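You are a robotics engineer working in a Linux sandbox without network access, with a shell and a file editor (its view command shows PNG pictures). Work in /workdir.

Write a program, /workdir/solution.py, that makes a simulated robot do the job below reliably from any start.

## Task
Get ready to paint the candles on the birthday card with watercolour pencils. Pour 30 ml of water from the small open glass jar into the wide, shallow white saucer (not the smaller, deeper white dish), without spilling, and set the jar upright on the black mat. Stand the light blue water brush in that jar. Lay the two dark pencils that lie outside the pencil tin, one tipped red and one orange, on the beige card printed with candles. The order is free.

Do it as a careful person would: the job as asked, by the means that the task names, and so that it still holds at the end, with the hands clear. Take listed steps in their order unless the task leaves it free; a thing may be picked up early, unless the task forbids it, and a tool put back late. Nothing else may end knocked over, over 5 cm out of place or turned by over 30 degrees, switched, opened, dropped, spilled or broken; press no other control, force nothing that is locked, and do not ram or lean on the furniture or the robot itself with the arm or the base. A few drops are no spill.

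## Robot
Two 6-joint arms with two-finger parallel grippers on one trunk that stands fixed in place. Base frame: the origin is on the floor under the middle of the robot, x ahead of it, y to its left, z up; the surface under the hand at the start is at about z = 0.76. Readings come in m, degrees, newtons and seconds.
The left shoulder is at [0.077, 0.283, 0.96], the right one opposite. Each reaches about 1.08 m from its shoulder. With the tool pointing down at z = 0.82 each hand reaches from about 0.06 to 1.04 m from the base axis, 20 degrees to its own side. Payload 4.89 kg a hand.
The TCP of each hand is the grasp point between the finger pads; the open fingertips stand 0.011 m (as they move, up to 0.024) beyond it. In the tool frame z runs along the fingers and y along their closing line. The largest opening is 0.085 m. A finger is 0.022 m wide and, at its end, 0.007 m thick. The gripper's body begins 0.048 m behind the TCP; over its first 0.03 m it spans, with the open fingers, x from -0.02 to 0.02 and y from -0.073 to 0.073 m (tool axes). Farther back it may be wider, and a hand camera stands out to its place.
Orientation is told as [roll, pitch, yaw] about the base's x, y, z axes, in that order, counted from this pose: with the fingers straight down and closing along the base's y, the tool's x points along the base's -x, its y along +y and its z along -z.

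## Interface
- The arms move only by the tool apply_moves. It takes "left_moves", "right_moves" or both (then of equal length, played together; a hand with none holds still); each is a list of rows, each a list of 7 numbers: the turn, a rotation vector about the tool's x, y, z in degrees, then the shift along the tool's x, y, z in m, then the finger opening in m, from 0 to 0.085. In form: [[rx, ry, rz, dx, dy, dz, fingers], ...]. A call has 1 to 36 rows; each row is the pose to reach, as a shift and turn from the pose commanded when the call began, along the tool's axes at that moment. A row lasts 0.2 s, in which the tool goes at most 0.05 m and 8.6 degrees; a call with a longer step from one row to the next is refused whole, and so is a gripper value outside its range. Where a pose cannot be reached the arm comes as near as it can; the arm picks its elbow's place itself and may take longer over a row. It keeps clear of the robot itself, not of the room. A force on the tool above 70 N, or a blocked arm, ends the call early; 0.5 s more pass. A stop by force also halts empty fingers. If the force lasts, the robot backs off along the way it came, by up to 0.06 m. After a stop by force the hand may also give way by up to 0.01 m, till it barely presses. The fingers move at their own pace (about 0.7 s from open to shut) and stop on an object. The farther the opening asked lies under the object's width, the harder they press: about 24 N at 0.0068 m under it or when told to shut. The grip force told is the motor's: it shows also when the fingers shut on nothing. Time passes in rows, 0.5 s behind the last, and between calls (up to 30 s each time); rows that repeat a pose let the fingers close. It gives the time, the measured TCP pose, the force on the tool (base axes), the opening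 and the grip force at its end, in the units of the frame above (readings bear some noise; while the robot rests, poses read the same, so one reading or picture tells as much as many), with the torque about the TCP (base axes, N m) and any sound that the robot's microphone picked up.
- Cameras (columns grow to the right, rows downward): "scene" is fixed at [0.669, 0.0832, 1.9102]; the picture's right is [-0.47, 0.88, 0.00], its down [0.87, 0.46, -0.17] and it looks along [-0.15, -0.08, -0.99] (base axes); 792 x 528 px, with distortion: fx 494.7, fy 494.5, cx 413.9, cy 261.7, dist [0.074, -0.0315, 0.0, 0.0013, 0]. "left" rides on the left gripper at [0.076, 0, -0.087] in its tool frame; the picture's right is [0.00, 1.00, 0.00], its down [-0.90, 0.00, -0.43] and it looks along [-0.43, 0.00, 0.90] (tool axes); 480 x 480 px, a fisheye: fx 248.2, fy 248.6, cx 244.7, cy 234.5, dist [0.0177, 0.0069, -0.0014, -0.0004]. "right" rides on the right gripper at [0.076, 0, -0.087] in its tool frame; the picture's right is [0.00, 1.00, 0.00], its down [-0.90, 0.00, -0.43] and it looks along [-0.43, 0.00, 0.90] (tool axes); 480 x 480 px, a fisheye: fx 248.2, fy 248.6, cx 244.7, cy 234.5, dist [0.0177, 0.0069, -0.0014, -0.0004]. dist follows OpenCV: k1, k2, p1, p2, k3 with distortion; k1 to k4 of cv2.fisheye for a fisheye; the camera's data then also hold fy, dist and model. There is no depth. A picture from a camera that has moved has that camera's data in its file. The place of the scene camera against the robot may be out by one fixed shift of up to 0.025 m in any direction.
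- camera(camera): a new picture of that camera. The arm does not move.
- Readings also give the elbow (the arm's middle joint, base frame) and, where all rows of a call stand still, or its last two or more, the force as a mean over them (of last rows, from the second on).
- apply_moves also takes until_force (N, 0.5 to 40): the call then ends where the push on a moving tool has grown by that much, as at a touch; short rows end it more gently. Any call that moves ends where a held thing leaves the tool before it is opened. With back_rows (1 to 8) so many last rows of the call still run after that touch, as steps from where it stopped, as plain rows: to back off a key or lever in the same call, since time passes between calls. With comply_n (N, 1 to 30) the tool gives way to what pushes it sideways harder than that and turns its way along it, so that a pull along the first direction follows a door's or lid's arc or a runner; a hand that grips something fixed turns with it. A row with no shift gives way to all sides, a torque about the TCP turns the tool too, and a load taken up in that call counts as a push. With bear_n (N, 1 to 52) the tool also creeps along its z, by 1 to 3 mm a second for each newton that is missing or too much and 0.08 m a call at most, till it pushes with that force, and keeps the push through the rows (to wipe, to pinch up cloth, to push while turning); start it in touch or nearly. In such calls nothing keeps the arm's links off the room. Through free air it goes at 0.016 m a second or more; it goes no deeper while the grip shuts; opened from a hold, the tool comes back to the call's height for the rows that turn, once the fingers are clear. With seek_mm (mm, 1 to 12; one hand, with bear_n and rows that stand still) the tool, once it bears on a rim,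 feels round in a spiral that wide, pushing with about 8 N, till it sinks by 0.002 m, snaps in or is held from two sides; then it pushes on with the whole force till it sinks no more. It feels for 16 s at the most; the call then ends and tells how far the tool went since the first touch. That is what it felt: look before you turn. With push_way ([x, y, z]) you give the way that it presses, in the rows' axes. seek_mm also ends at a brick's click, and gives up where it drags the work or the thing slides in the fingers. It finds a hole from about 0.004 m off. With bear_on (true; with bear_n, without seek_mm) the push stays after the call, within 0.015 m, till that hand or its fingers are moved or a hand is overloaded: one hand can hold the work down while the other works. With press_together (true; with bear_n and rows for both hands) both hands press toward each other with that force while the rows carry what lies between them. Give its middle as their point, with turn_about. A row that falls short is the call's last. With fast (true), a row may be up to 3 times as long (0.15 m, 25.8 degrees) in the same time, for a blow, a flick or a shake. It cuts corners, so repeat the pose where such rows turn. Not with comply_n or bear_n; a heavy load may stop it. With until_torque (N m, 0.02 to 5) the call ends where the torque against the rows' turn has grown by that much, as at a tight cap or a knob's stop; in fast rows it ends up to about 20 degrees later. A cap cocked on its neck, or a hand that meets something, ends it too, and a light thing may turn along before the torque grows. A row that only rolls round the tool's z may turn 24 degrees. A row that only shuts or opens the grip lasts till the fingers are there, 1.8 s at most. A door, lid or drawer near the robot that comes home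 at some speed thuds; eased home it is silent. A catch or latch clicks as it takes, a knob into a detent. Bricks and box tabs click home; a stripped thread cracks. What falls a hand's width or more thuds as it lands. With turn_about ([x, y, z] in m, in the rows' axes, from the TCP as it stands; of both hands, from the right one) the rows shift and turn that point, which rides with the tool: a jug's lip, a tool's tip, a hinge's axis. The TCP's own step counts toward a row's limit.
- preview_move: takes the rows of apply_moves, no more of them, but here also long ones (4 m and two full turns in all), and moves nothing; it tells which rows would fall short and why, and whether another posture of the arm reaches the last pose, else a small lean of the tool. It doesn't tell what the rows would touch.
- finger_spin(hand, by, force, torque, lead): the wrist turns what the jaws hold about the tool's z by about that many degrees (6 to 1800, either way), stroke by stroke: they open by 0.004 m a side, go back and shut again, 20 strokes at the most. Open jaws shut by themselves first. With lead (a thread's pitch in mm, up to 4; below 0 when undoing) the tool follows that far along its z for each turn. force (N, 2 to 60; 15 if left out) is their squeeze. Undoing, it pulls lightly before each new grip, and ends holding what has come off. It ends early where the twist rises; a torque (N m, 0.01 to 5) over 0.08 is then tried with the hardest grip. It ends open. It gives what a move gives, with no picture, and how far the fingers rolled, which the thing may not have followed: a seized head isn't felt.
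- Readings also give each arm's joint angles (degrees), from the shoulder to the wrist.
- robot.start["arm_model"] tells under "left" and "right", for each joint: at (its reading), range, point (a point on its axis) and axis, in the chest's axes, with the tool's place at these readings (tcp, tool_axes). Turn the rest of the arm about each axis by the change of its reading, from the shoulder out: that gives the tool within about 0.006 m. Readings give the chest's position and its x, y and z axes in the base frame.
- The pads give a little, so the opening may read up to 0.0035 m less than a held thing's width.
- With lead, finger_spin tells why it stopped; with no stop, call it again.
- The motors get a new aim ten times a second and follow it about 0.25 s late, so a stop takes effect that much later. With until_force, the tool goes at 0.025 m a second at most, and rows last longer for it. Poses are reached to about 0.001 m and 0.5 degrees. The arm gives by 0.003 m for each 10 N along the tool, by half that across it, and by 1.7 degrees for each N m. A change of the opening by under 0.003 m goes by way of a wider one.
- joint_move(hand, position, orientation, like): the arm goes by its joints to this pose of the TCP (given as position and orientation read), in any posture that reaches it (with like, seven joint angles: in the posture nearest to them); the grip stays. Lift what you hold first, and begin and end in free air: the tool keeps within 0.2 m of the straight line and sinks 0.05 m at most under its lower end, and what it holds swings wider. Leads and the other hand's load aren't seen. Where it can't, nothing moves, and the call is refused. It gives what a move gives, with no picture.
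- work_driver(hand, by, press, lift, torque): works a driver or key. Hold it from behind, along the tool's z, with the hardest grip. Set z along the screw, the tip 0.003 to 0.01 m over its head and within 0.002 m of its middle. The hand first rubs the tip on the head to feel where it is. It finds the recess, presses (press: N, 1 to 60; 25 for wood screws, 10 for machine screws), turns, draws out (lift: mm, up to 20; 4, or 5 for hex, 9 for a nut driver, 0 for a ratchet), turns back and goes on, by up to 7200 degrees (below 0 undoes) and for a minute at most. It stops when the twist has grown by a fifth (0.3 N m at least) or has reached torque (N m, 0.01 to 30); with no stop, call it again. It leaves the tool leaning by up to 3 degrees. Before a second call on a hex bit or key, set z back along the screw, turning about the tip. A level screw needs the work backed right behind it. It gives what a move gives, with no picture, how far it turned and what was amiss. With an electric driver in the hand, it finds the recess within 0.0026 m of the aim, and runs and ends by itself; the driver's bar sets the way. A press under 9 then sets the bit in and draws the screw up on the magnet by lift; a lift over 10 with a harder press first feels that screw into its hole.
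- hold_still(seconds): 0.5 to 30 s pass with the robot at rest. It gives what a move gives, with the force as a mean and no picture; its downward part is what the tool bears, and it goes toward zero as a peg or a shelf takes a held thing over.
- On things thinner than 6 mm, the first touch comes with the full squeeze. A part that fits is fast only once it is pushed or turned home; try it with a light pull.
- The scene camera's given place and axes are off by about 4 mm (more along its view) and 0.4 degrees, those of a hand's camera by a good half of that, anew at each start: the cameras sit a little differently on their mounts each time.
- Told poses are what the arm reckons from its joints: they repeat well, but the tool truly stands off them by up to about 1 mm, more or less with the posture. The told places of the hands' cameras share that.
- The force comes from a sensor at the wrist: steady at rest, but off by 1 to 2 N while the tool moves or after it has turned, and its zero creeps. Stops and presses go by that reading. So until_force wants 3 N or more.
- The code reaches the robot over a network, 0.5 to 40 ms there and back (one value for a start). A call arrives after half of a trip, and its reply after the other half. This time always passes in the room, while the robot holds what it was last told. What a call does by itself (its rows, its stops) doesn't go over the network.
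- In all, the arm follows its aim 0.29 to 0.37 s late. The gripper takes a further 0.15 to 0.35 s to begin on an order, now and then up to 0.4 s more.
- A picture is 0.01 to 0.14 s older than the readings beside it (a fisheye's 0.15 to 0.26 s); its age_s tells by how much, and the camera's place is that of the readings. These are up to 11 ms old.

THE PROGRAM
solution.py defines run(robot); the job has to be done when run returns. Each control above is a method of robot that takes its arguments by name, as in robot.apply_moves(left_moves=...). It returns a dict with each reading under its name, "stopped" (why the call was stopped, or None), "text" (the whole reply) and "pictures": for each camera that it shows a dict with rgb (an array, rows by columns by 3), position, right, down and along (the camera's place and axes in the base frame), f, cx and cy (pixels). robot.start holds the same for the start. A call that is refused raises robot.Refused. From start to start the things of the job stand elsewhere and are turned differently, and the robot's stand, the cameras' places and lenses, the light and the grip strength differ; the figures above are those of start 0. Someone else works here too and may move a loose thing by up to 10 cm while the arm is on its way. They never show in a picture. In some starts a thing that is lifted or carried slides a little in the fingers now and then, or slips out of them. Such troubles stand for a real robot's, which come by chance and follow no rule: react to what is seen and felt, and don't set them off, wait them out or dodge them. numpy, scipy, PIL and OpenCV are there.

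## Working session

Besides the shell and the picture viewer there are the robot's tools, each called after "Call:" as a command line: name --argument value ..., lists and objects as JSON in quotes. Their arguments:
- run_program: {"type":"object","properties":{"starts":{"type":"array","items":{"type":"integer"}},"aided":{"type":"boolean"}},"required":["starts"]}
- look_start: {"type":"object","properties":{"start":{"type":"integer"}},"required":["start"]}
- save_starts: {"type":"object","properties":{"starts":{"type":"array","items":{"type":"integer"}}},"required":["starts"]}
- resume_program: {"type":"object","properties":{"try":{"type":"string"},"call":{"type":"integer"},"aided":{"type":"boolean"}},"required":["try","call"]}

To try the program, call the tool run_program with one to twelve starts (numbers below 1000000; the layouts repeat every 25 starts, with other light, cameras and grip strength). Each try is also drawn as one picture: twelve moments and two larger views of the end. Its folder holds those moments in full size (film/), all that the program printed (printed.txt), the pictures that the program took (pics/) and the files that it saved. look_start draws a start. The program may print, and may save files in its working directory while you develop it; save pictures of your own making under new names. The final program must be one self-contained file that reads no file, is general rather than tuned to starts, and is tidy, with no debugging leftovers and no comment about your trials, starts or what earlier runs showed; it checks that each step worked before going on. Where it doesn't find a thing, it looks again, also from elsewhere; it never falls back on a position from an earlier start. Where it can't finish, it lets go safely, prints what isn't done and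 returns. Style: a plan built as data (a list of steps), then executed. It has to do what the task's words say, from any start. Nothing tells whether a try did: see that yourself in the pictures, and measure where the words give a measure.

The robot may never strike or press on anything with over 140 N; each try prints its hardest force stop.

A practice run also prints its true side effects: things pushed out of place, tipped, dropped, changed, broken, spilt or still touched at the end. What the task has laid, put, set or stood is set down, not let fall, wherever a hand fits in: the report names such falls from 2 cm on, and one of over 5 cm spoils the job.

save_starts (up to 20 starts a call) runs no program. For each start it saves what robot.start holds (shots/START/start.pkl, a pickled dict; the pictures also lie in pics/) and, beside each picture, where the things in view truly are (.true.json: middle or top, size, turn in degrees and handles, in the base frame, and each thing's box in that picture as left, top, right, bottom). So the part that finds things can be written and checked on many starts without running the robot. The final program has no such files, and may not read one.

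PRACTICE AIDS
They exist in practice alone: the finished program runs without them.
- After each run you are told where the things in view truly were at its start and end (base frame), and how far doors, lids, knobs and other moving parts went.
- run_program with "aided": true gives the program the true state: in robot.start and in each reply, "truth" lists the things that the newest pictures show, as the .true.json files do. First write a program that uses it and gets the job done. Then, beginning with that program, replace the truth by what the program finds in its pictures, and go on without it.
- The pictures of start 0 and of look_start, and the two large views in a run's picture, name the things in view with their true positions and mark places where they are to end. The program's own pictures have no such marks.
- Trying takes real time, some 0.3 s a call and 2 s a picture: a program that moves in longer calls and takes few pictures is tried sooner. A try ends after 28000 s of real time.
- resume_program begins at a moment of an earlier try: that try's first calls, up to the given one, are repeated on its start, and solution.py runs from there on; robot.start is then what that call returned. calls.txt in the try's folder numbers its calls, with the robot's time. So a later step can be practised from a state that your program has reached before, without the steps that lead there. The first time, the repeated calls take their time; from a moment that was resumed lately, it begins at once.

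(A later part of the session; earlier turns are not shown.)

Call:
run_program --starts '[20,21,22,23,24,45,46,47,48,49]' --aided false

```text
start 20: the program ran to its end; ended at 319 s after 210 calls; force stops 0; side effects: none; picture: runs/029_start20/film.png
truly, at the start (base frame, m): water jar middle [1.049, 0.152, 0.788], turned -135.0 degrees; mixing saucer middle [0.725, -0.14, 0.768], turned -90.0 degrees; craft mat top [0.888, 0.287, 0.762], turned -90.0 degrees; water brush middle [0.762, 0.222, 0.769], turned -84.0 degrees; scarlet pencil middle [0.514, 0.313, 0.763], turned 4.0 degrees; birthday card middle [0.9, 0.235, 0.763], its own corners [[0.781, 0.283, 0.763], [0.807, 0.146, 0.763], [1.019, 0.186, 0.763], [0.993, 0.323, 0.763]], 100% lying open; orange pencil middle [0.55, -0.078, 0.763], turned 17.0 degrees; sponge middle [0.71, -0.27, 0.776]; brush cap middle [0.7, -0.007, 0.768], turned 10.0 degrees; scrap paper middle [0.841, 0.058, 0.763], its own corners [[0.74, 0.137, 0.763], [0.727, -0.002, 0.763], [0.943, -0.021, 0.763], [0.955, 0.118, 0.763]], 100% lying open; heat tool switch middle [0.96, -0.232, 0.81], slid to 0.0 (shut 0.0, open 0.012); small spray bottle trigger middle [0.841, -0.48, 0.94], turned to -0.0 degrees (shut 0.0, open 20.0); paint rag middle [0.715, -0.435, 0.762], its own corners [[0.645, -0.373, 0.76], [0.644, -0.38, 0.762], [0.648, -0.379, 0.764], [0.652, -0.375, 0.765]], 27% lying open; lemon pencil middle [0.788, 0.514, 0.769], turned -119.0 degrees; yellow pencil middle [0.795, 0.509, 0.769], turned -119.0 degrees; cherry pencil middle [0.817, 0.497, 0.769], turned -119.0 degrees
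truly, at the end (base frame, m): water jar middle [0.722, 0.35, 0.788], turned -118.0 degrees; mixing saucer middle [0.725, -0.14, 0.768], turned -90.0 degrees; craft mat top [0.888, 0.287, 0.762], turned -90.0 degrees; water brush middle [0.718, 0.321, 0.82], turned 71.0 degrees; scarlet pencil middle [0.906, 0.216, 0.767], turned 10.0 degrees; birthday card middle [0.9, 0.235, 0.763], its own corners [[0.781, 0.283, 0.763], [0.807, 0.146, 0.763], [1.019, 0.186, 0.763], [0.993, 0.323, 0.763]], 100% lying open; orange pencil middle [0.899, 0.255, 0.767], turned 10.0 degrees
truly, parts that move: heat tool switch slides from 0 (shut) to 12 (open) mm: 0 at the start, 0 to 0 on the way, 0 at the end; small spray bottle trigger turns from 0 (shut) to 20 (open) degrees: -0 at the start, -0 to -0 on the way, -0 at the end
Done; about 27 ml poured.

start 21: the program ran to its end; ended at 258 s after 166 calls; force stops 0; side effects: none; picture: runs/029_start21/film.png
truly, at the start (base frame, m): water jar middle [0.935, -0.075, 0.788], turned 57.0 degrees; mixing saucer middle [0.625, -0.24, 0.768], turned -90.0 degrees; craft mat top [0.788, 0.187, 0.762], turned -90.0 degrees; water brush middle [0.662, 0.122, 0.769], turned -85.0 degrees; scarlet pencil middle [0.415, 0.247, 0.763], turned -71.0 degrees; birthday card middle [0.8, 0.135, 0.763], its own corners [[0.681, 0.183, 0.763], [0.707, 0.046, 0.763], [0.919, 0.086, 0.763], [0.893, 0.223, 0.763]], 100% lying open; orange pencil middle [0.343, 0.067, 0.763], turned -67.0 degrees; lemon pencil middle [0.688, 0.414, 0.769], turned -119.0 degrees; yellow pencil middle [0.695, 0.409, 0.769], turned -119.0 degrees; cherry pencil middle [0.717, 0.397, 0.769], turned -119.0 degrees; magenta pencil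 middle [0.724, 0.393, 0.769], turned -119.0 degrees; crimson pencil middle [0.731, 0.39, 0.769], turned -119.0 degrees; violet pencil middle [0.738, 0.384, 0.769], turned -119.0 degrees; indigo pencil middle [0.745, 0.381, 0.769], turned -119.0 degrees; cobalt pencil middle [0.754, 0.379, 0.769], turned -119.0 degrees; navy pencil middle [0.76, 0.373, 0.769], turned -119.0 degrees
truly, at the end (base frame, m): water jar middle [0.624, 0.252, 0.788], turned 81.0 degrees; mixing saucer middle [0.625, -0.24, 0.768], turned -90.0 degrees; craft mat top [0.788, 0.187, 0.762], turned -90.0 degrees; water brush middle [0.619, 0.223, 0.82], turned 62.0 degrees; scarlet pencil middle [0.796, 0.152, 0.767], turned 10.0 degrees; birthday card middle [0.8, 0.135, 0.763], its own corners [[0.681, 0.183, 0.763], [0.707, 0.046, 0.763], [0.919, 0.086, 0.763], [0.893, 0.223, 0.763]], 100% lying open; orange pencil middle [0.804, 0.113, 0.767], turned 11.0 degrees; paint rag middle [0.615, -0.535, 0.762], its own corners [[0.545, -0.473, 0.76], [0.544, -0.48, 0.762], [0.548, -0.479, 0.764], [0.552, -0.475, 0.765]], 27% lying open; small spray bottle trigger middle [0.741, -0.58, 0.94], turned to -0.0 degrees (shut 0.0, open 20.0); sponge middle [0.61, -0.37, 0.776]; lemon pencil middle [0.688, 0.414, 0.769], turned -119.0 degrees; pencil tin lid middle [0.675, 0.665, 0.763], turned -86.0 degrees; yellow pencil middle [0.695, 0.409, 0.769], turned -119.0 degrees
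truly, parts that move: small spray bottle trigger turns from 0 (shut) to 20 (open) degrees: -0 at the start, -0 to -0 on the way, -0 at the end; heat tool switch slides from 0 (shut) to 12 (open) mm: 0 at the start, 0 to 0 on the way, 0 at the end
Done; about 31 ml poured.

start 22: the program ran to its end; ended at 241 s after 158 calls; force stops 0; side effects: none; picture: runs/029_start22/film.png
truly, at the start (base frame, m): water jar middle [0.678, -0.124, 0.788], turned -89.0 degrees; mixing saucer middle [0.575, -0.24, 0.768], turned -90.0 degrees; craft mat top [0.738, 0.187, 0.762], turned -90.0 degrees; water brush middle [0.612, 0.122, 0.769], turned -98.0 degrees; scarlet pencil middle [0.47, 0.102, 0.763], turned -68.0 degrees; birthday card middle [0.75, 0.135, 0.763], its own corners [[0.631, 0.183, 0.763], [0.657, 0.046, 0.763], [0.869, 0.086, 0.763], [0.843, 0.223, 0.763]], 100% lying open; orange pencil middle [0.404, -0.025, 0.763], turned -167.0 degrees; slate pencil middle [0.717, 0.369, 0.769], turned -119.0 degrees; navy pencil middle [0.71, 0.373, 0.769], turned -119.0 degrees; teal pencil middle [0.724, 0.365, 0.769], turned -119.0 degrees; indigo pencil middle [0.695, 0.381, 0.769], turned -119.0 degrees; cobalt pencil middle [0.704, 0.379, 0.769], turned -119.0 degrees; olive pencil middle [0.732, 0.362, 0.769], turned -119.0 degrees; violet pencil middle [0.688, 0.385, 0.769], turned -119.0 degrees; grass pencil middle [0.74, 0.359, 0.769], turned -119.0 degrees; crimson pencil middle [0.681, 0.39, 0.769], turned -119.0 degrees
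truly, at the end (base frame, m): water jar middle [0.575, 0.254, 0.788], turned -58.0 degrees; mixing saucer middle [0.575, -0.24, 0.768], turned -90.0 degrees; craft mat top [0.738, 0.187, 0.762], turned -90.0 degrees; water brush middle [0.573, 0.224, 0.82], turned 88.0 degrees; scarlet pencil middle [0.752, 0.114, 0.767], turned 10.0 degrees; birthday card middle [0.75, 0.135, 0.763], its own corners [[0.631, 0.183, 0.763], [0.657, 0.046, 0.763], [0.869, 0.086, 0.763], [0.843, 0.223, 0.763]], 100% lying open; orange pencil middle [0.745, 0.152, 0.767], turned -169.0 degrees; small spray bottle trigger middle [0.691, -0.58, 0.94], turned to -0.0 degrees (shut 0.0, open 20.0); paint rag middle [0.565, -0.535, 0.762], its own corners [[0.495, -0.473, 0.76], [0.494, -0.48, 0.762], [0.498, -0.479, 0.764], [0.502, -0.475, 0.765]], 27% lying open; sponge middle [0.56, -0.37, 0.776]; lemon pencil middle [0.638, 0.414, 0.769], turned -119.0 degrees; yellow pencil middle [0.645, 0.409, 0.769], turned -119.0 degrees; pencil tin lid middle [0.625, 0.665, 0.763], turned -86.0 degrees; small spray bottle middle [0.72, -0.59, 0.872], turned -20.0 degrees; cherry pencil middle [0.667, 0.397, 0.769], turned -119.0 degrees; magenta pencil middle [0.674, 0.393, 0.769], turned -119.0 degrees
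truly, parts that move: small spray bottle trigger turns from 0 (shut) to 20 (open) degrees: -0 at the start, -0 to -0 on the way, -0 at the end; heat tool switch slides from 0 (shut) to 12 (open) mm: 0 at the start, 0 to 0 on the way, 0 at the end
Done; about 30 ml poured.

start 23: the program ran to its end; ended at 338 s after 234 calls; force stops 0; side effects: none; picture: runs/029_start23/film.png
truly, at the start (base frame, m): water jar middle [0.968, -0.065, 0.788], turned 103.0 degrees; mixing saucer middle [0.725, -0.24, 0.768], turned -90.0 degrees; craft mat top [0.888, 0.187, 0.762], turned -90.0 degrees; water brush middle [0.762, 0.122, 0.769], turned -91.0 degrees; scarlet pencil middle [0.425, 0.229, 0.763], turned 63.0 degrees; birthday card middle [0.9, 0.135, 0.763], its own corners [[0.781, 0.183, 0.763], [0.807, 0.046, 0.763], [1.019, 0.086, 0.763], [0.993, 0.223, 0.763]], 100% lying open; orange pencil middle [0.508, 0.159, 0.763], turned -99.0 degrees; brush cap middle [0.7, -0.107, 0.768], turned 10.0 degrees; lemon pencil middle [0.788, 0.414, 0.769], turned -119.0 degrees; yellow pencil middle [0.795, 0.409, 0.769], turned -119.0 degrees; sponge middle [0.71, -0.37, 0.776]; cherry pencil middle [0.817, 0.397, 0.769], turned -119.0 degrees; magenta pencil middle [0.824, 0.393, 0.769], turned -119.0 degrees; crimson pencil middle [0.831, 0.39, 0.769], turned -119.0 degrees; violet pencil middle [0.838, 0.384, 0.769], turned -119.0 degrees; indigo pencil middle [0.845, 0.381, 0.769], turned -119.0 degrees
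truly, at the end (base frame, m): water jar middle [0.721, 0.242, 0.788], turned 127.0 degrees; mixing saucer middle [0.725, -0.24, 0.768], turned -90.0 degrees; craft mat top [0.888, 0.187, 0.762], turned -90.0 degrees; water brush middle [0.718, 0.213, 0.82], turned 91.0 degrees; scarlet pencil middle [0.893, 0.152, 0.767], turned 11.0 degrees; birthday card middle [0.9, 0.135, 0.763], its own corners [[0.781, 0.183, 0.763], [0.807, 0.046, 0.763], [1.019, 0.086, 0.763], [0.993, 0.223, 0.763]], 100% lying open; orange pencil middle [0.905, 0.113, 0.767], turned -169.0 degrees; paint rag middle [0.715, -0.535, 0.762], its own corners [[0.645, -0.473, 0.76], [0.644, -0.48, 0.762], [0.648, -0.479, 0.764], [0.652, -0.475, 0.765]], 27% lying open
truly, parts that move: heat tool switch slides from 0 (shut) to 12 (open) mm: 0 at the start, 0 to 0 on the way, 0 at the end; small spray bottle trigger turns from 0 (shut) to 20 (open) degrees: -0 at the start, -0 to -0 on the way, -0 at the end
Done; about 28 ml poured.

start 24: the program ran to its end; ended at 263 s after 171 calls; force stops 0; side effects: none; picture: runs/029_start24/film.png
truly, at the start (base frame, m): water jar middle [1.015, 0.12, 0.788], turned -106.0 degrees; mixing saucer middle [0.675, -0.14, 0.768], turned -90.0 degrees; craft mat top [0.838, 0.287, 0.762], turned -90.0 degrees; water brush middle [0.712, 0.222, 0.769], turned -83.0 degrees; scarlet pencil middle [0.513, 0.525, 0.763], turned -97.0 degrees; birthday card middle [0.85, 0.235, 0.763], its own corners [[0.731, 0.283, 0.763], [0.757, 0.146, 0.763], [0.969, 0.186, 0.763], [0.943, 0.323, 0.763]], 100% lying open; orange pencil middle [0.456, -0.095, 0.763], turned 64.0 degrees; brush cap middle [0.65, -0.007, 0.768],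 turned 10.0 degrees; sponge middle [0.66, -0.27, 0.776]; lemon pencil middle [0.738, 0.514, 0.769], turned -119.0 degrees; yellow pencil middle [0.745, 0.509, 0.769], turned -119.0 degrees; cherry pencil middle [0.767, 0.497, 0.769], turned -119.0 degrees; magenta pencil middle [0.774, 0.493, 0.769], turned -119.0 degrees; crimson pencil middle [0.781, 0.49, 0.769], turned -119.0 degrees; violet pencil middle [0.788, 0.484, 0.769], turned -119.0 degrees; indigo pencil middle [0.795, 0.481, 0.769], turned -119.0 degrees
truly, at the end (base frame, m): water jar middle [0.675, 0.351, 0.788], turned -96.0 degrees; mixing saucer middle [0.675, -0.14, 0.768], turned -90.0 degrees; craft mat top [0.838, 0.287, 0.762], turned -90.0 degrees; water brush middle [0.67, 0.322, 0.819], turned 73.0 degrees; scarlet pencil middle [0.843, 0.255, 0.767], turned -170.0 degrees; birthday card middle [0.85, 0.235, 0.763], its own corners [[0.731, 0.283, 0.763], [0.757, 0.146, 0.763], [0.969, 0.186, 0.763], [0.943, 0.323, 0.763]], 100% lying open; orange pencil middle [0.853, 0.216, 0.767], turned 10.0 degrees; paint rag middle [0.665, -0.435, 0.762], its own corners [[0.595, -0.373, 0.76], [0.594, -0.38, 0.762], [0.598, -0.379, 0.764], [0.602, -0.375, 0.765]], 27% lying open; small spray bottle trigger middle [0.791, -0.48, 0.94], turned to -0.0 degrees (shut 0.0, open 20.0)
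truly, parts that move: small spray bottle trigger turns from 0 (shut) to 20 (open) degrees: -0 at the start, -0 to -0 on the way, -0 at the end; heat tool switch slides from 0 (shut) to 12 (open) mm: 0 at the start, 0 to 0 on the way, 0 at the end
Done; about 28 ml poured.

start 45: the program ran to its end; ended at 309 s after 208 calls; force stops 0; side effects: none; picture: runs/029_start45/film.png
truly, at the start (base frame, m): water jar middle [1.049, 0.152, 0.788], turned -135.0 degrees; mixing saucer middle [0.725, -0.14, 0.768], turned -90.0 degrees; craft mat top [0.888, 0.287, 0.762], turned -90.0 degrees; water brush middle [0.762, 0.222, 0.769], turned -84.0 degrees; scarlet pencil middle [0.514, 0.313, 0.763], turned 4.0 degrees; birthday card middle [0.9, 0.235, 0.763], its own corners [[0.781, 0.283, 0.763], [0.807, 0.146, 0.763], [1.019, 0.186, 0.763], [0.993, 0.323, 0.763]], 100% lying open; orange pencil middle [0.55, -0.078, 0.763], turned 17.0 degrees; lemon pencil middle [0.788, 0.514, 0.769], turned -119.0 degrees; yellow pencil middle [0.795, 0.509, 0.769], turned -119.0 degrees; cherry pencil middle [0.817, 0.497, 0.769], turned -119.0 degrees; magenta pencil middle [0.824, 0.493, 0.769], turned -119.0 degrees; crimson pencil middle [0.831, 0.49, 0.769], turned -119.0 degrees; sponge middle [0.71, -0.27, 0.776]; violet pencil middle [0.838, 0.484, 0.769], turned -119.0 degrees; indigo pencil middle [0.845, 0.481, 0.769], turned -119.0 degrees; cobalt pencil middle [0.854, 0.479, 0.769], turned -119.0 degrees
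truly, at the end (base frame, m): water jar middle [0.724, 0.344, 0.788], turned -114.0 degrees; mixing saucer middle [0.725, -0.14, 0.768], turned -90.0 degrees; craft mat top [0.888, 0.287, 0.762], turned -90.0 degrees; water brush middle [0.716, 0.316, 0.82], turned 76.0 degrees; scarlet pencil middle [0.902, 0.216, 0.767], turned 11.0 degrees; birthday card middle [0.9, 0.235, 0.763], its own corners [[0.781, 0.283, 0.763], [0.807, 0.146, 0.763], [1.019, 0.186, 0.763], [0.993, 0.323, 0.763]], 100% lying open; orange pencil middle [0.897, 0.256, 0.767], turned 10.0 degrees
truly, parts that move: heat tool switch slides from 0 (shut) to 12 (open) mm: 0 at the start, 0 to 0 on the way, 0 at the end; small spray bottle trigger turns from 0 (shut) to 20 (open) degrees: -0 at the start, -0 to -0 on the way, -0 at the end
Done; about 31 ml poured.

start 46: the program ran to its end; ended at 260 s after 167 calls; force stops 0; side effects: none; picture: runs/029_start46/film.png
truly, at the start (base frame, m): water jar middle [0.935, -0.075, 0.788], turned 57.0 degrees; mixing saucer middle [0.625, -0.24, 0.768], turned -90.0 degrees; craft mat top [0.788, 0.187, 0.762], turned -90.0 degrees; water brush middle [0.662, 0.122, 0.769], turned -85.0 degrees; scarlet pencil middle [0.415, 0.247, 0.763], turned -71.0 degrees; birthday card middle [0.8, 0.135, 0.763], its own corners [[0.681, 0.183, 0.763], [0.707, 0.046, 0.763], [0.919, 0.086, 0.763], [0.893, 0.223, 0.763]], 100% lying open; orange pencil middle [0.343, 0.067, 0.763], turned -67.0 degrees; brush cap middle [0.6, -0.107, 0.768], turned 10.0 degrees; sponge middle [0.61, -0.37, 0.776]; lemon pencil middle [0.688, 0.414, 0.769], turned -119.0 degrees; yellow pencil middle [0.695, 0.409, 0.769], turned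 -119.0 degrees; cherry pencil middle [0.717, 0.397, 0.769], turned -119.0 degrees; magenta pencil middle [0.724, 0.393, 0.769], turned -119.0 degrees; crimson pencil middle [0.731, 0.39, 0.769], turned -119.0 degrees; violet pencil middle [0.738, 0.384, 0.769], turned -119.0 degrees; indigo pencil middle [0.745, 0.381, 0.769], turned -119.0 degrees
truly, at the end (base frame, m): water jar middle [0.621, 0.25, 0.788], turned 81.0 degrees; mixing saucer middle [0.625, -0.24, 0.768], turned -90.0 degrees; craft mat top [0.788, 0.187, 0.762], turned -90.0 degrees; water brush middle [0.617, 0.221, 0.82], turned 83.0 degrees; scarlet pencil middle [0.794, 0.153, 0.767], turned 11.0 degrees; birthday card middle [0.8, 0.135, 0.763], its own corners [[0.681, 0.183, 0.763], [0.707, 0.046, 0.763], [0.919, 0.086, 0.763], [0.893, 0.223, 0.763]], 100% lying open; orange pencil middle [0.801, 0.115, 0.767], turned 11.0 degrees; paint rag middle [0.615, -0.535, 0.762], its own corners [[0.545, -0.473, 0.76], [0.544, -0.48, 0.762], [0.548, -0.479, 0.764], [0.552, -0.475, 0.765]], 27% lying open; small spray bottle trigger middle [0.741, -0.58, 0.94], turned to -0.0 degrees (shut 0.0, open 20.0); sponge middle [0.61, -0.37, 0.776]; lemon pencil middle [0.688, 0.414, 0.769], turned -119.0 degrees; pencil tin lid middle [0.675, 0.665, 0.763], turned -86.0 degrees; yellow pencil middle [0.695, 0.409, 0.769], turned -119.0 degrees
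truly, parts that move: small spray bottle trigger turns from 0 (shut) to 20 (open) degrees: -0 at the start, -0 to -0 on the way, -0 at the end; heat tool switch slides from 0 (shut) to 12 (open) mm: 0 at the start, 0 to 0 on the way, 0 at the end
Done; about 28 ml poured.

start 47: the program ran to its end; ended at 244 s after 159 calls; force stops 0; side effects: none; picture: runs/029_start47/film.png
truly, at the start (base frame, m): water jar middle [0.678, -0.124, 0.788], turned -89.0 degrees; mixing saucer middle [0.575, -0.24, 0.768], turned -90.0 degrees; craft mat top [0.738, 0.187, 0.762], turned -90.0 degrees; water brush middle [0.612, 0.122, 0.769], turned -98.0 degrees; scarlet pencil middle [0.47, 0.102, 0.763], turned -68.0 degrees; birthday card middle [0.75, 0.135, 0.763], its own corners [[0.631, 0.183, 0.763], [0.657, 0.046, 0.763], [0.869, 0.086, 0.763], [0.843, 0.223, 0.763]], 100% lying open; orange pencil middle [0.404, -0.025, 0.763], turned -167.0 degrees; small spray bottle trigger middle [0.691, -0.58, 0.94], turned to -0.0 degrees (shut 0.0, open 20.0); sponge middle [0.56, -0.37, 0.776]; heat tool switch middle [0.81, -0.332, 0.81], slid to 0.0 (shut 0.0, open 0.012); magenta pencil middle [0.674, 0.393, 0.769], turned -119.0 degrees; violet pencil middle [0.688, 0.385, 0.769], turned -119.0 degrees; cherry pencil middle [0.667, 0.397, 0.769], turned -119.0 degrees; crimson pencil middle [0.681, 0.39, 0.769], turned -119.0 degrees; indigo pencil middle [0.695, 0.381, 0.769], turned -119.0 degrees; yellow pencil middle [0.645, 0.409, 0.769], turned -119.0 degrees
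truly, at the end (base frame, m): water jar middle [0.576, 0.254, 0.788], turned -56.0 degrees; mixing saucer middle [0.575, -0.24, 0.768], turned -90.0 degrees; craft mat top [0.738, 0.187, 0.762], turned -90.0 degrees; water brush middle [0.572, 0.225, 0.819], turned 90.0 degrees; scarlet pencil middle [0.755, 0.115, 0.767], turned 10.0 degrees; birthday card middle [0.75, 0.135, 0.763], its own corners [[0.631, 0.183, 0.763], [0.657, 0.046, 0.763], [0.869, 0.086, 0.763], [0.843, 0.223, 0.763]], 100% lying open; orange pencil middle [0.746, 0.154, 0.767], turned -170.0 degrees; small spray bottle trigger middle [0.691, -0.58, 0.94], turned to -0.0 degrees (shut 0.0, open 20.0); paint rag middle [0.565, -0.535, 0.762], its own corners [[0.495, -0.473, 0.76], [0.494, -0.48, 0.762], [0.498, -0.479, 0.764], [0.502, -0.475, 0.765]], 27% lying open; sponge middle [0.56, -0.37, 0.776]; lemon pencil middle [0.638, 0.414, 0.769], turned -119.0 degrees; yellow pencil middle [0.645, 0.409, 0.769], turned -119.0 degrees; pencil tin lid middle [0.625, 0.665, 0.763], turned -86.0 degrees; small spray bottle middle [0.72, -0.59, 0.872], turned -20.0 degrees; cherry pencil middle [0.667, 0.397, 0.769], turned -119.0 degrees; magenta pencil middle [0.674, 0.393, 0.769], turned -119.0 degrees
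truly, parts that move: small spray bottle trigger turns from 0 (shut) to 20 (open) degrees: -0 at the start, -0 to -0 on the way, -0 at the end; heat tool switch slides from 0 (shut) to 12 (open) mm: 0 at the start, 0 to 0 on the way, 0 at the end
Done; about 32 ml poured.

start 48: the program ran to its end; ended at 259 s after 162 calls; force stops 0; side effects: none; picture: runs/029_start48/film.png
truly, at the start (base frame, m): water jar middle [0.968, -0.065, 0.788], turned 103.0 degrees; mixing saucer middle [0.725, -0.24, 0.768], turned -90.0 degrees; craft mat top [0.888, 0.187, 0.762], turned -90.0 degrees; water brush middle [0.762, 0.122, 0.769], turned -91.0 degrees; scarlet pencil middle [0.425, 0.229, 0.763], turned 63.0 degrees; birthday card middle [0.9, 0.135, 0.763], its own corners [[0.781, 0.183, 0.763], [0.807, 0.046, 0.763], [1.019, 0.086, 0.763], [0.993, 0.223, 0.763]], 100% lying open; orange pencil middle [0.508, 0.159, 0.763], turned -99.0 degrees; brush cap middle [0.7, -0.107, 0.768], turned 10.0 degrees; sponge middle [0.71, -0.37, 0.776]; lemon pencil middle [0.788, 0.414, 0.769], turned -119.0 degrees; yellow pencil middle [0.795, 0.409, 0.769], turned -119.0 degrees; cherry pencil middle [0.817, 0.397, 0.769], turned -119.0 degrees; magenta pencil middle [0.824, 0.393, 0.769], turned -119.0 degrees; crimson pencil middle [0.831, 0.39, 0.769], turned -119.0 degrees; violet pencil middle [0.838, 0.384, 0.769], turned -119.0 degrees
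truly, at the end (base frame, m): water jar middle [0.724, 0.244, 0.788], turned 116.0 degrees; mixing saucer middle [0.725, -0.24, 0.768], turned -90.0 degrees; craft mat top [0.888, 0.187, 0.762], turned -90.0 degrees; water brush middle [0.72, 0.215, 0.82], turned 82.0 degrees; scarlet pencil middle [0.897, 0.154, 0.767], turned 10.0 degrees; birthday card middle [0.9, 0.135, 0.763], its own corners [[0.781, 0.183, 0.763], [0.807, 0.046, 0.763], [1.019, 0.086, 0.763], [0.993, 0.223, 0.763]], 100% lying open; orange pencil middle [0.905, 0.115, 0.767], turned -169.0 degrees; paint rag middle [0.715, -0.535, 0.762], its own corners [[0.645, -0.473, 0.76], [0.644, -0.48, 0.762], [0.648, -0.479, 0.764], [0.652, -0.475, 0.765]], 27% lying open
truly, parts that move: heat tool switch slides from 0 (shut) to 12 (open) mm: 0 at the start, 0 to 0 on the way, 0 at the end; small spray bottle trigger turns from 0 (shut) to 20 (open) degrees: -0 at the start, -0 to -0 on the way, -0 at the end
Done; about 27 ml poured.

start 49: the program ran to its end; ended at 274 s after 171 calls; force stops 0; side effects: none; picture: runs/029_start49/film.png
truly, at the start (base frame, m): water jar middle [1.015, 0.12, 0.788], turned -106.0 degrees; mixing saucer middle [0.675, -0.14, 0.768], turned -90.0 degrees; craft mat top [0.838, 0.288, 0.762], turned -90.0 degrees; water brush middle [0.712, 0.223, 0.769], turned -83.0 degrees; scarlet pencil middle [0.513, 0.525, 0.763], turned -97.0 degrees; birthday card middle [0.85, 0.235, 0.763], its own corners [[0.731, 0.284, 0.763], [0.757, 0.146, 0.763], [0.969, 0.186, 0.763], [0.943, 0.323, 0.763]], 100% lying open; orange pencil middle [0.456, -0.095, 0.763], turned 64.0 degrees; brush cap middle [0.65, -0.007, 0.768], turned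 10.0 degrees; sponge middle [0.66, -0.27, 0.776]; lemon pencil middle [0.738, 0.514, 0.769], turned -119.0 degrees; yellow pencil middle [0.745, 0.51, 0.769], turned -119.0 degrees; cherry pencil middle [0.767, 0.497, 0.769], turned -119.0 degrees; magenta pencil middle [0.774, 0.493, 0.769], turned -119.0 degrees; crimson pencil middle [0.781, 0.49, 0.769], turned -119.0 degrees; violet pencil middle [0.788, 0.485, 0.769], turned -119.0 degrees; indigo pencil middle [0.795, 0.481, 0.769], turned -119.0 degrees
truly, at the end (base frame, m): water jar middle [0.675, 0.35, 0.788], turned -97.0 degrees; mixing saucer middle [0.675, -0.14, 0.768], turned -90.0 degrees; craft mat top [0.838, 0.288, 0.762], turned -90.0 degrees; water brush middle [0.672, 0.321, 0.82], turned 82.0 degrees; scarlet pencil middle [0.845, 0.254, 0.767], turned -170.0 degrees; birthday card middle [0.85, 0.235, 0.763], its own corners [[0.731, 0.284, 0.763], [0.757, 0.146, 0.763], [0.969, 0.186, 0.763], [0.943, 0.323, 0.763]], 100% lying open; orange pencil middle [0.853, 0.212, 0.767], turned 11.0 degrees; paint rag middle [0.665, -0.435, 0.762], its own corners [[0.595, -0.373, 0.76], [0.594, -0.38, 0.762], [0.598, -0.379, 0.764], [0.602, -0.375, 0.765]], 27% lying open; small spray bottle trigger middle [0.791, -0.48, 0.94], turned to -0.0 degrees (shut 0.0, open 20.0)
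truly, parts that move: small spray bottle trigger turns from 0 (shut) to 20 (open) degrees: -0 at the start, -0 to -0 on the way, -0 at the end; heat tool switch slides from 0 (shut) to 12 (open) mm: 0 at the start, 0 to 0 on the way, 0 at the end
Done; about 28 ml poured.
```

View /workdir/runs/029_start20/film.png

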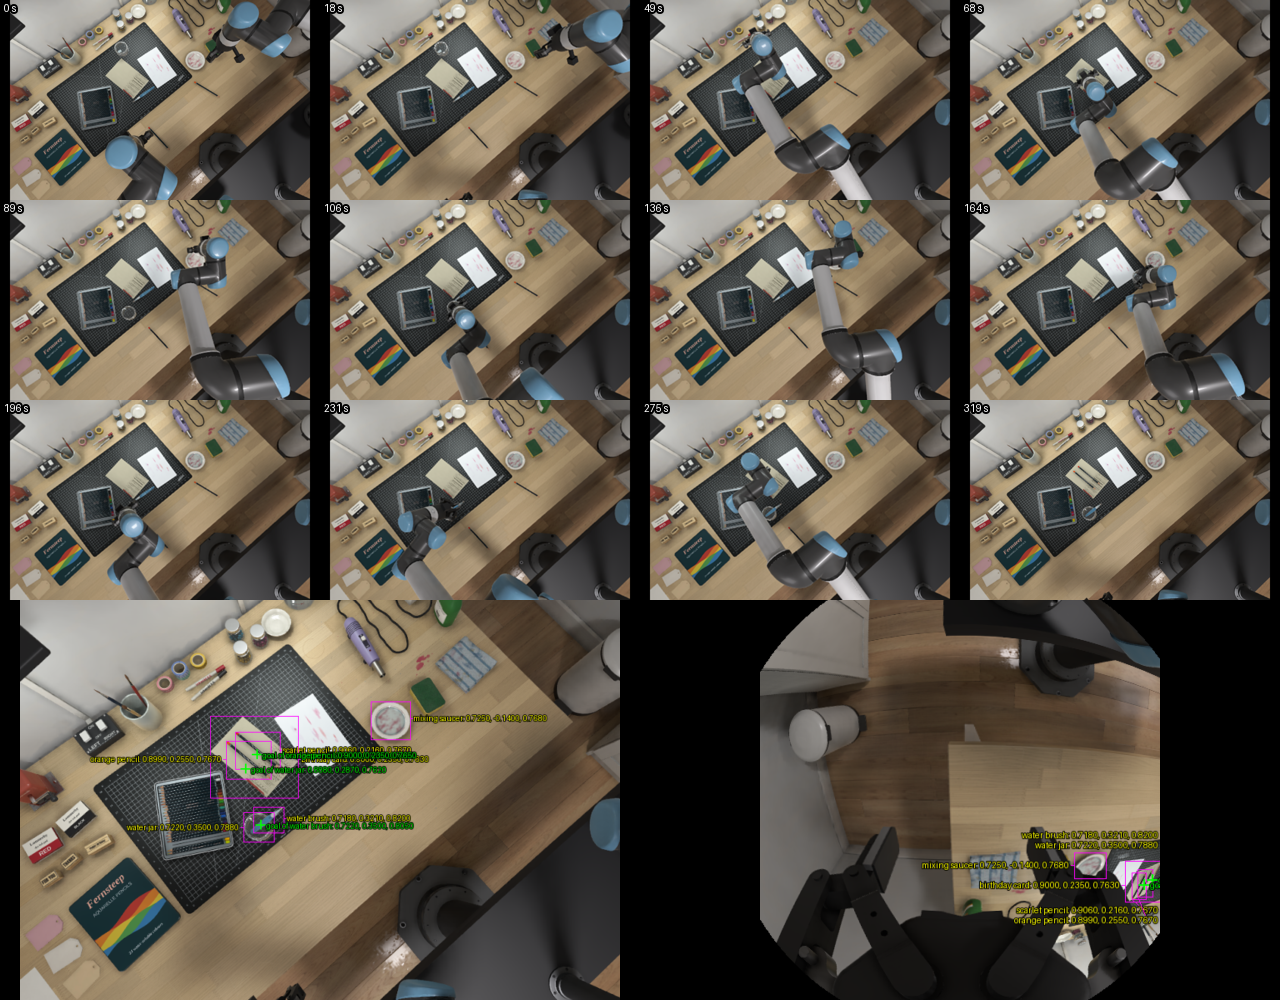

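View /workdir/runs/029_start23/film.png

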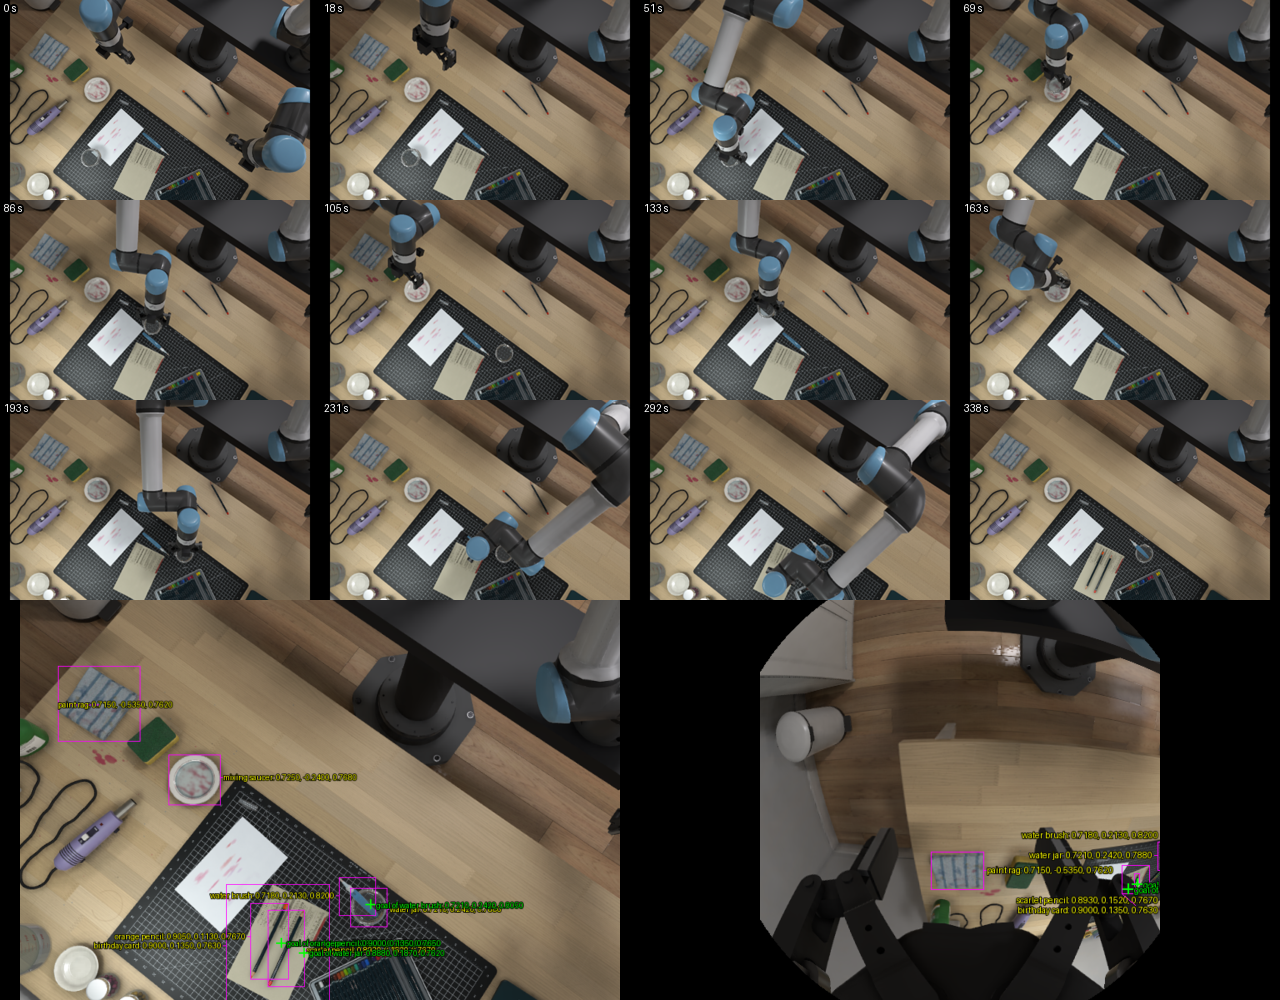

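```bash
cd /workdir && cp solution.py dev/final_029.py && ls runs/029_start20 runs/029_start20/film && ls runs/029_start20/pics | head -100 | tr '\n' ' ' && cat dev/hook.py && ls dev
```

```text
runs/029_start20:
calls.txt
film
film.png
pics
printed.txt
solution.py

runs/029_start20/film:
00_0s.png
01_18s.png
02_49s.png
03_68s.png
04_89s.png
05_106s.png
06_136s.png
07_164s.png
08_196s.png
09_231s.png
10_275s.png
11_319s.png
000_left.json 000_left.png 000_right.json 000_right.png 000_scene.json 000_scene.png 004_left.json 004_left.png 006_left.json 006_left.png 009_left.json 009_left.png 013_right.json 013_right.png 015_right.json 015_right.png 018_right.json 018_right.png 021_right.json 021_right.png 025_left.json 025_left.png 027_left.json 027_left.png 033_left.json 033_left.png 036_left.json 036_left.png 038_left.json 038_left.png 040_left.json 040_left.png 043_left.json 043_left.png 045_left.json 045_left.png 047_left.json 047_left.png 050_left.json 050_left.png 052_left.json 052_left.png 054_left.json 054_left.png 062_left.json 062_left.png 064_left.json 064_left.png 067_left.json 067_left.png 073_left.json 073_left.png 076_left.json 076_left.png 078_left.json 078_left.png 080_left.json 080_left.png 082_left.json 082_left.png 085_left.json 085_left.png 087_left.json 087_left.png 089_left.json 089_left.png 091_left.json 091_left.png 094_left.json 094_left.png 096_left.json 096_left.png 098_left.json 098_left.png 100_left.json 100_left.png 103_left.json 103_left.png 105_left.json 105_left.png 108_left.json 108_left.png 110_left.json 110_left.png 112_left.json 112_left.png 115_left.json 115_left.png 117_left.json 117_left.png 119_left.json 119_left.png 122_left.json 122_left.png 124_left.json 124_left.png 126_left.json 126_left.png 128_left.json 128_left.png 

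# ---- development hook
import pickle as _pickle, sys as _sys
_META=[]; TRUTH={}; _ST={'n':0,'last':None}
def log(*a):
    with open('log.txt','a') as f: _b.print('%3d %5.1f %4.0f'%(_ST['n'],_ST['last']['t'],_time.time()-_ST.setdefault('t0',_time.time())),*[np.round(x,4) if isinstance(x,(np.ndarray,float)) else x for x in a],file=f)
class _Spy:
    def __init__(s,robot):
        s._r=robot; s.start=robot.start; s.Refused=robot.Refused; _ST['last']=robot.start; s._note(robot.start)
    def _note(s,rep):
        for t in rep.get('truth') or []:
            if t['name']!='craft mat' or 'top' in t: TRUTH[t['name']]=t
    def __getattr__(s,name):
        def call(**kw):
            rep=(_inject(s,kw) if name=='apply_moves' and '_inject' in globals() else None) or getattr(s._r,name)(**kw); _ST['n']+=1; s._note(rep)
            if _ST['n']>globals().get('LIMIT',420): raise SystemExit('too long')
            if 't' in rep: _ST['last']=rep
            if rep.get('stopped'): log('STOP',rep['stopped'][:150],rep.get('left_force'),rep.get('right_force'))
            for k,v in rep.items():
                if any(w in k for w in ('reach','sound','hear','micro','short')): log('NOTE',k,v)
            if name=='camera':
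                f=_sys._getframe(); st=[]
                while f and len(st)<9: st.append(f.f_code.co_name); f=f.f_back
                L=_ST['last']; c=kw['camera']
                keep=('water jar','mixing saucer','craft mat','water brush','scarlet pencil','orange pencil','birthday card')
                _META.append(dict(n=_ST['n'],cam=c,stack=st[2:],tag='/'.join(x for x in st[2:6] if x not in ('attempt','achieve','execute','<lambda>','run')),t=L['t'],fresh=[t['name'] for t in rep.get('truth') or []],truth={k:v for k,v in TRUTH.items() if k in keep},
                    reading={k:v for k,v in L.items() if k.startswith(c+'_')},pic={k:v for k,v in rep['pictures'][c].items() if k!='rgb'}))
                _log_view(_META[-1])
                _pickle.dump(_META,open('meta.pkl','wb'))
            return rep
        return call
def _log_view(m):
    if 'take_jar' in m['stack']: _ST['p0']=None
    if 'check' in m['stack'] and not _ST.get('blind'):
        c=m['cam']; r=m['reading']; T=TRUTH['water jar']; Q=Rotation.from_euler('xyz',r[c+'_orientation'],degrees=True).as_matrix()@TOOL_DOWN
        y,p=bearing(Q[:,1])-90,bearing([-Q[2,2],Q[2,0]])
        if _ST['p0'] is None: _ST['p0']=p
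        log('  hold',m['stack'][2],np.round((np.array(T['centre'])-r[c+'_position'])@turn(y,p-_ST['p0'])*1000),'tilt',T['tilt'],'hand %.1f'%(p-_ST['p0']),'gap',r[c+'_finger_gap'],'y%.0f p%.0f'%(y,p))
import builtins as _b,time as _time
def print(*a): log('PRINT',*a); _b.print(*a)
_sight=Desk.sight
def _s(self,name,views,area=None):
    t=_time.time(); r=_sight(self,name,views,area)
    ns={'mat':['craft mat'],'card':['birthday card'],'saucer':['mixing saucer'],'jar':['water jar'],'brush':['water brush'],'pencil':['scarlet pencil','orange pencil']}[name]
    log('sight',name,len(views),'NONE' if not r else '%s %.0f s%.2f err %.0f'%(np.round(r.at,3),r.angle,r.score,1000*min([distance(r.at,(TRUTH[n].get('centre') or TRUTH[n]['top'])[:2]) for n in ns if n in TRUTH]+[9])),'%.1fs'%(_time.time()-t))
    return r
Desk.sight=_s
_run=run
_jih=jar_in_hand
def jar_in_hand(view,guess,may_swing):
    s,m=_jih(view,guess,may_swing)
    if m<0.55 or distance(s.foot,guess.foot)>0.003 or abs(s.pitch-guess.pitch)>1: log('    seat',np.round(s.foot*1000+[0,0,26]),'p%.1f r%.1f m%.2f'%(s.pitch,s.roll,m))
    return s,m
_pr=pool_radius
def pool_radius(v,s):
    r=_pr(v,s)
    if r: log('pool %.2f'%(r*1000))
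    return r
_spj=saucer_past_jar
def saucer_past_jar(v,j,a):
    r=_spj(v,j,a); log('sight past', 'NONE' if not r else 's%.2f err %.0f'%(r[0].score,1000*distance(r[0].at,TRUTH['mixing saucer']['centre'][:2]))); return r
def run(robot):
    if not robot.start.get('truth'): TRUTH.update({k:dict(centre=[9,9,9],tilt=0) for k in ('water jar','mixing saucer')}); _ST['blind']=1
    _run(_Spy(robot))
base.py
data.py
e1.py
e2.py
e3.py
e4.py
e5.py
e6.py
e7.py
e8.py
e9.py
ed.py
ev.py
final_029.py
hd.py
hook.py
inject.py
inject2.py
lg.py
lgb.py
mk.sh
mkhold.py
mkpen.py
mont.py
old
p0_head.py
p1a_view.py
p1b_find.py
p1c_jar.py
p2_arm.py
p3_desk.py
p4_jar.py
p5_rods.py
p6_plan.py
show.py
stub.py
t.py
t_col.py
t_hold.py
t_map.py
t_marg.py
t_moved.py
t_over.py
t_pen.py
t_sb.py
t_seat.py
t_way.py
```

```bash
cd /workdir && sed -n 20,80p runs/029_start23/calls.txt | cut -c1-150; python - <<'E'
import glob,cv2,numpy as np,os
fs=[f for f in sorted(glob.glob('runs/029_start23/pics/*.png')) if 22<=int(os.path.basename(f)[:3])<=70]
ims=[]
for f in fs[:20]:
    i=cv2.resize(cv2.imread(f),(320,320)); cv2.putText(i,os.path.basename(f),(5,15),0,0.5,(0,255,255),1); ims.append(i)
while len(ims)%5: ims.append(np.zeros_like(ims[0]))
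cv2.imwrite('v/m.png',np.vstack([np.hstack(ims[i:i+5]) for i in range(0,len(ims),5)]))
E
```

```text
20 42.8 s camera
21 44.3 s apply_moves
22 48.4 s apply_moves
23 50.6 s apply_moves
24 52.5 s apply_moves
25 52.5 s camera
26 54.1 s apply_moves
27 54.1 s camera
28 56.5 s apply_moves
29 56.5 s camera
30 58.8 s apply_moves
31 58.8 s camera
32 60.4 s apply_moves
33 60.4 s camera
34 62.0 s apply_moves
35 62.1 s camera
36 63.7 s apply_moves
37 63.7 s camera
38 65.4 s apply_moves
39 65.4 s camera
40 67.0 s apply_moves
41 67.0 s camera
42 68.7 s apply_moves
43 68.7 s camera
44 71.3 s apply_moves
45 71.3 s camera
46 72.4 s apply_moves
47 72.4 s camera
48 73.4 s apply_moves
49 73.4 s camera
50 74.4 s apply_moves
51 74.4 s camera
52 76.0 s apply_moves
53 76.0 s camera
54 77.7 s apply_moves
55 77.7 s camera
56 79.3 s apply_moves
57 79.3 s camera
58 81.0 s apply_moves
59 81.0 s camera
60 82.7 s apply_moves
61 82.7 s camera
62 84.3 s apply_moves
63 84.3 s camera
64 86.0 s apply_moves
65 86.0 s camera
66 87.6 s apply_moves
67 87.7 s camera
68 89.4 s apply_moves
69 89.5 s camera
70 91.1 s apply_moves
71 91.1 s camera
72 92.7 s apply_moves
73 92.7 s camera
74 96.4 s apply_moves
75 98.0 s apply_moves
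76 99.7 s apply_moves
77 101.0 s apply_moves
78 105.0 s apply_moves
79 105.1 s camera
80 109.5 s apply_moves
```

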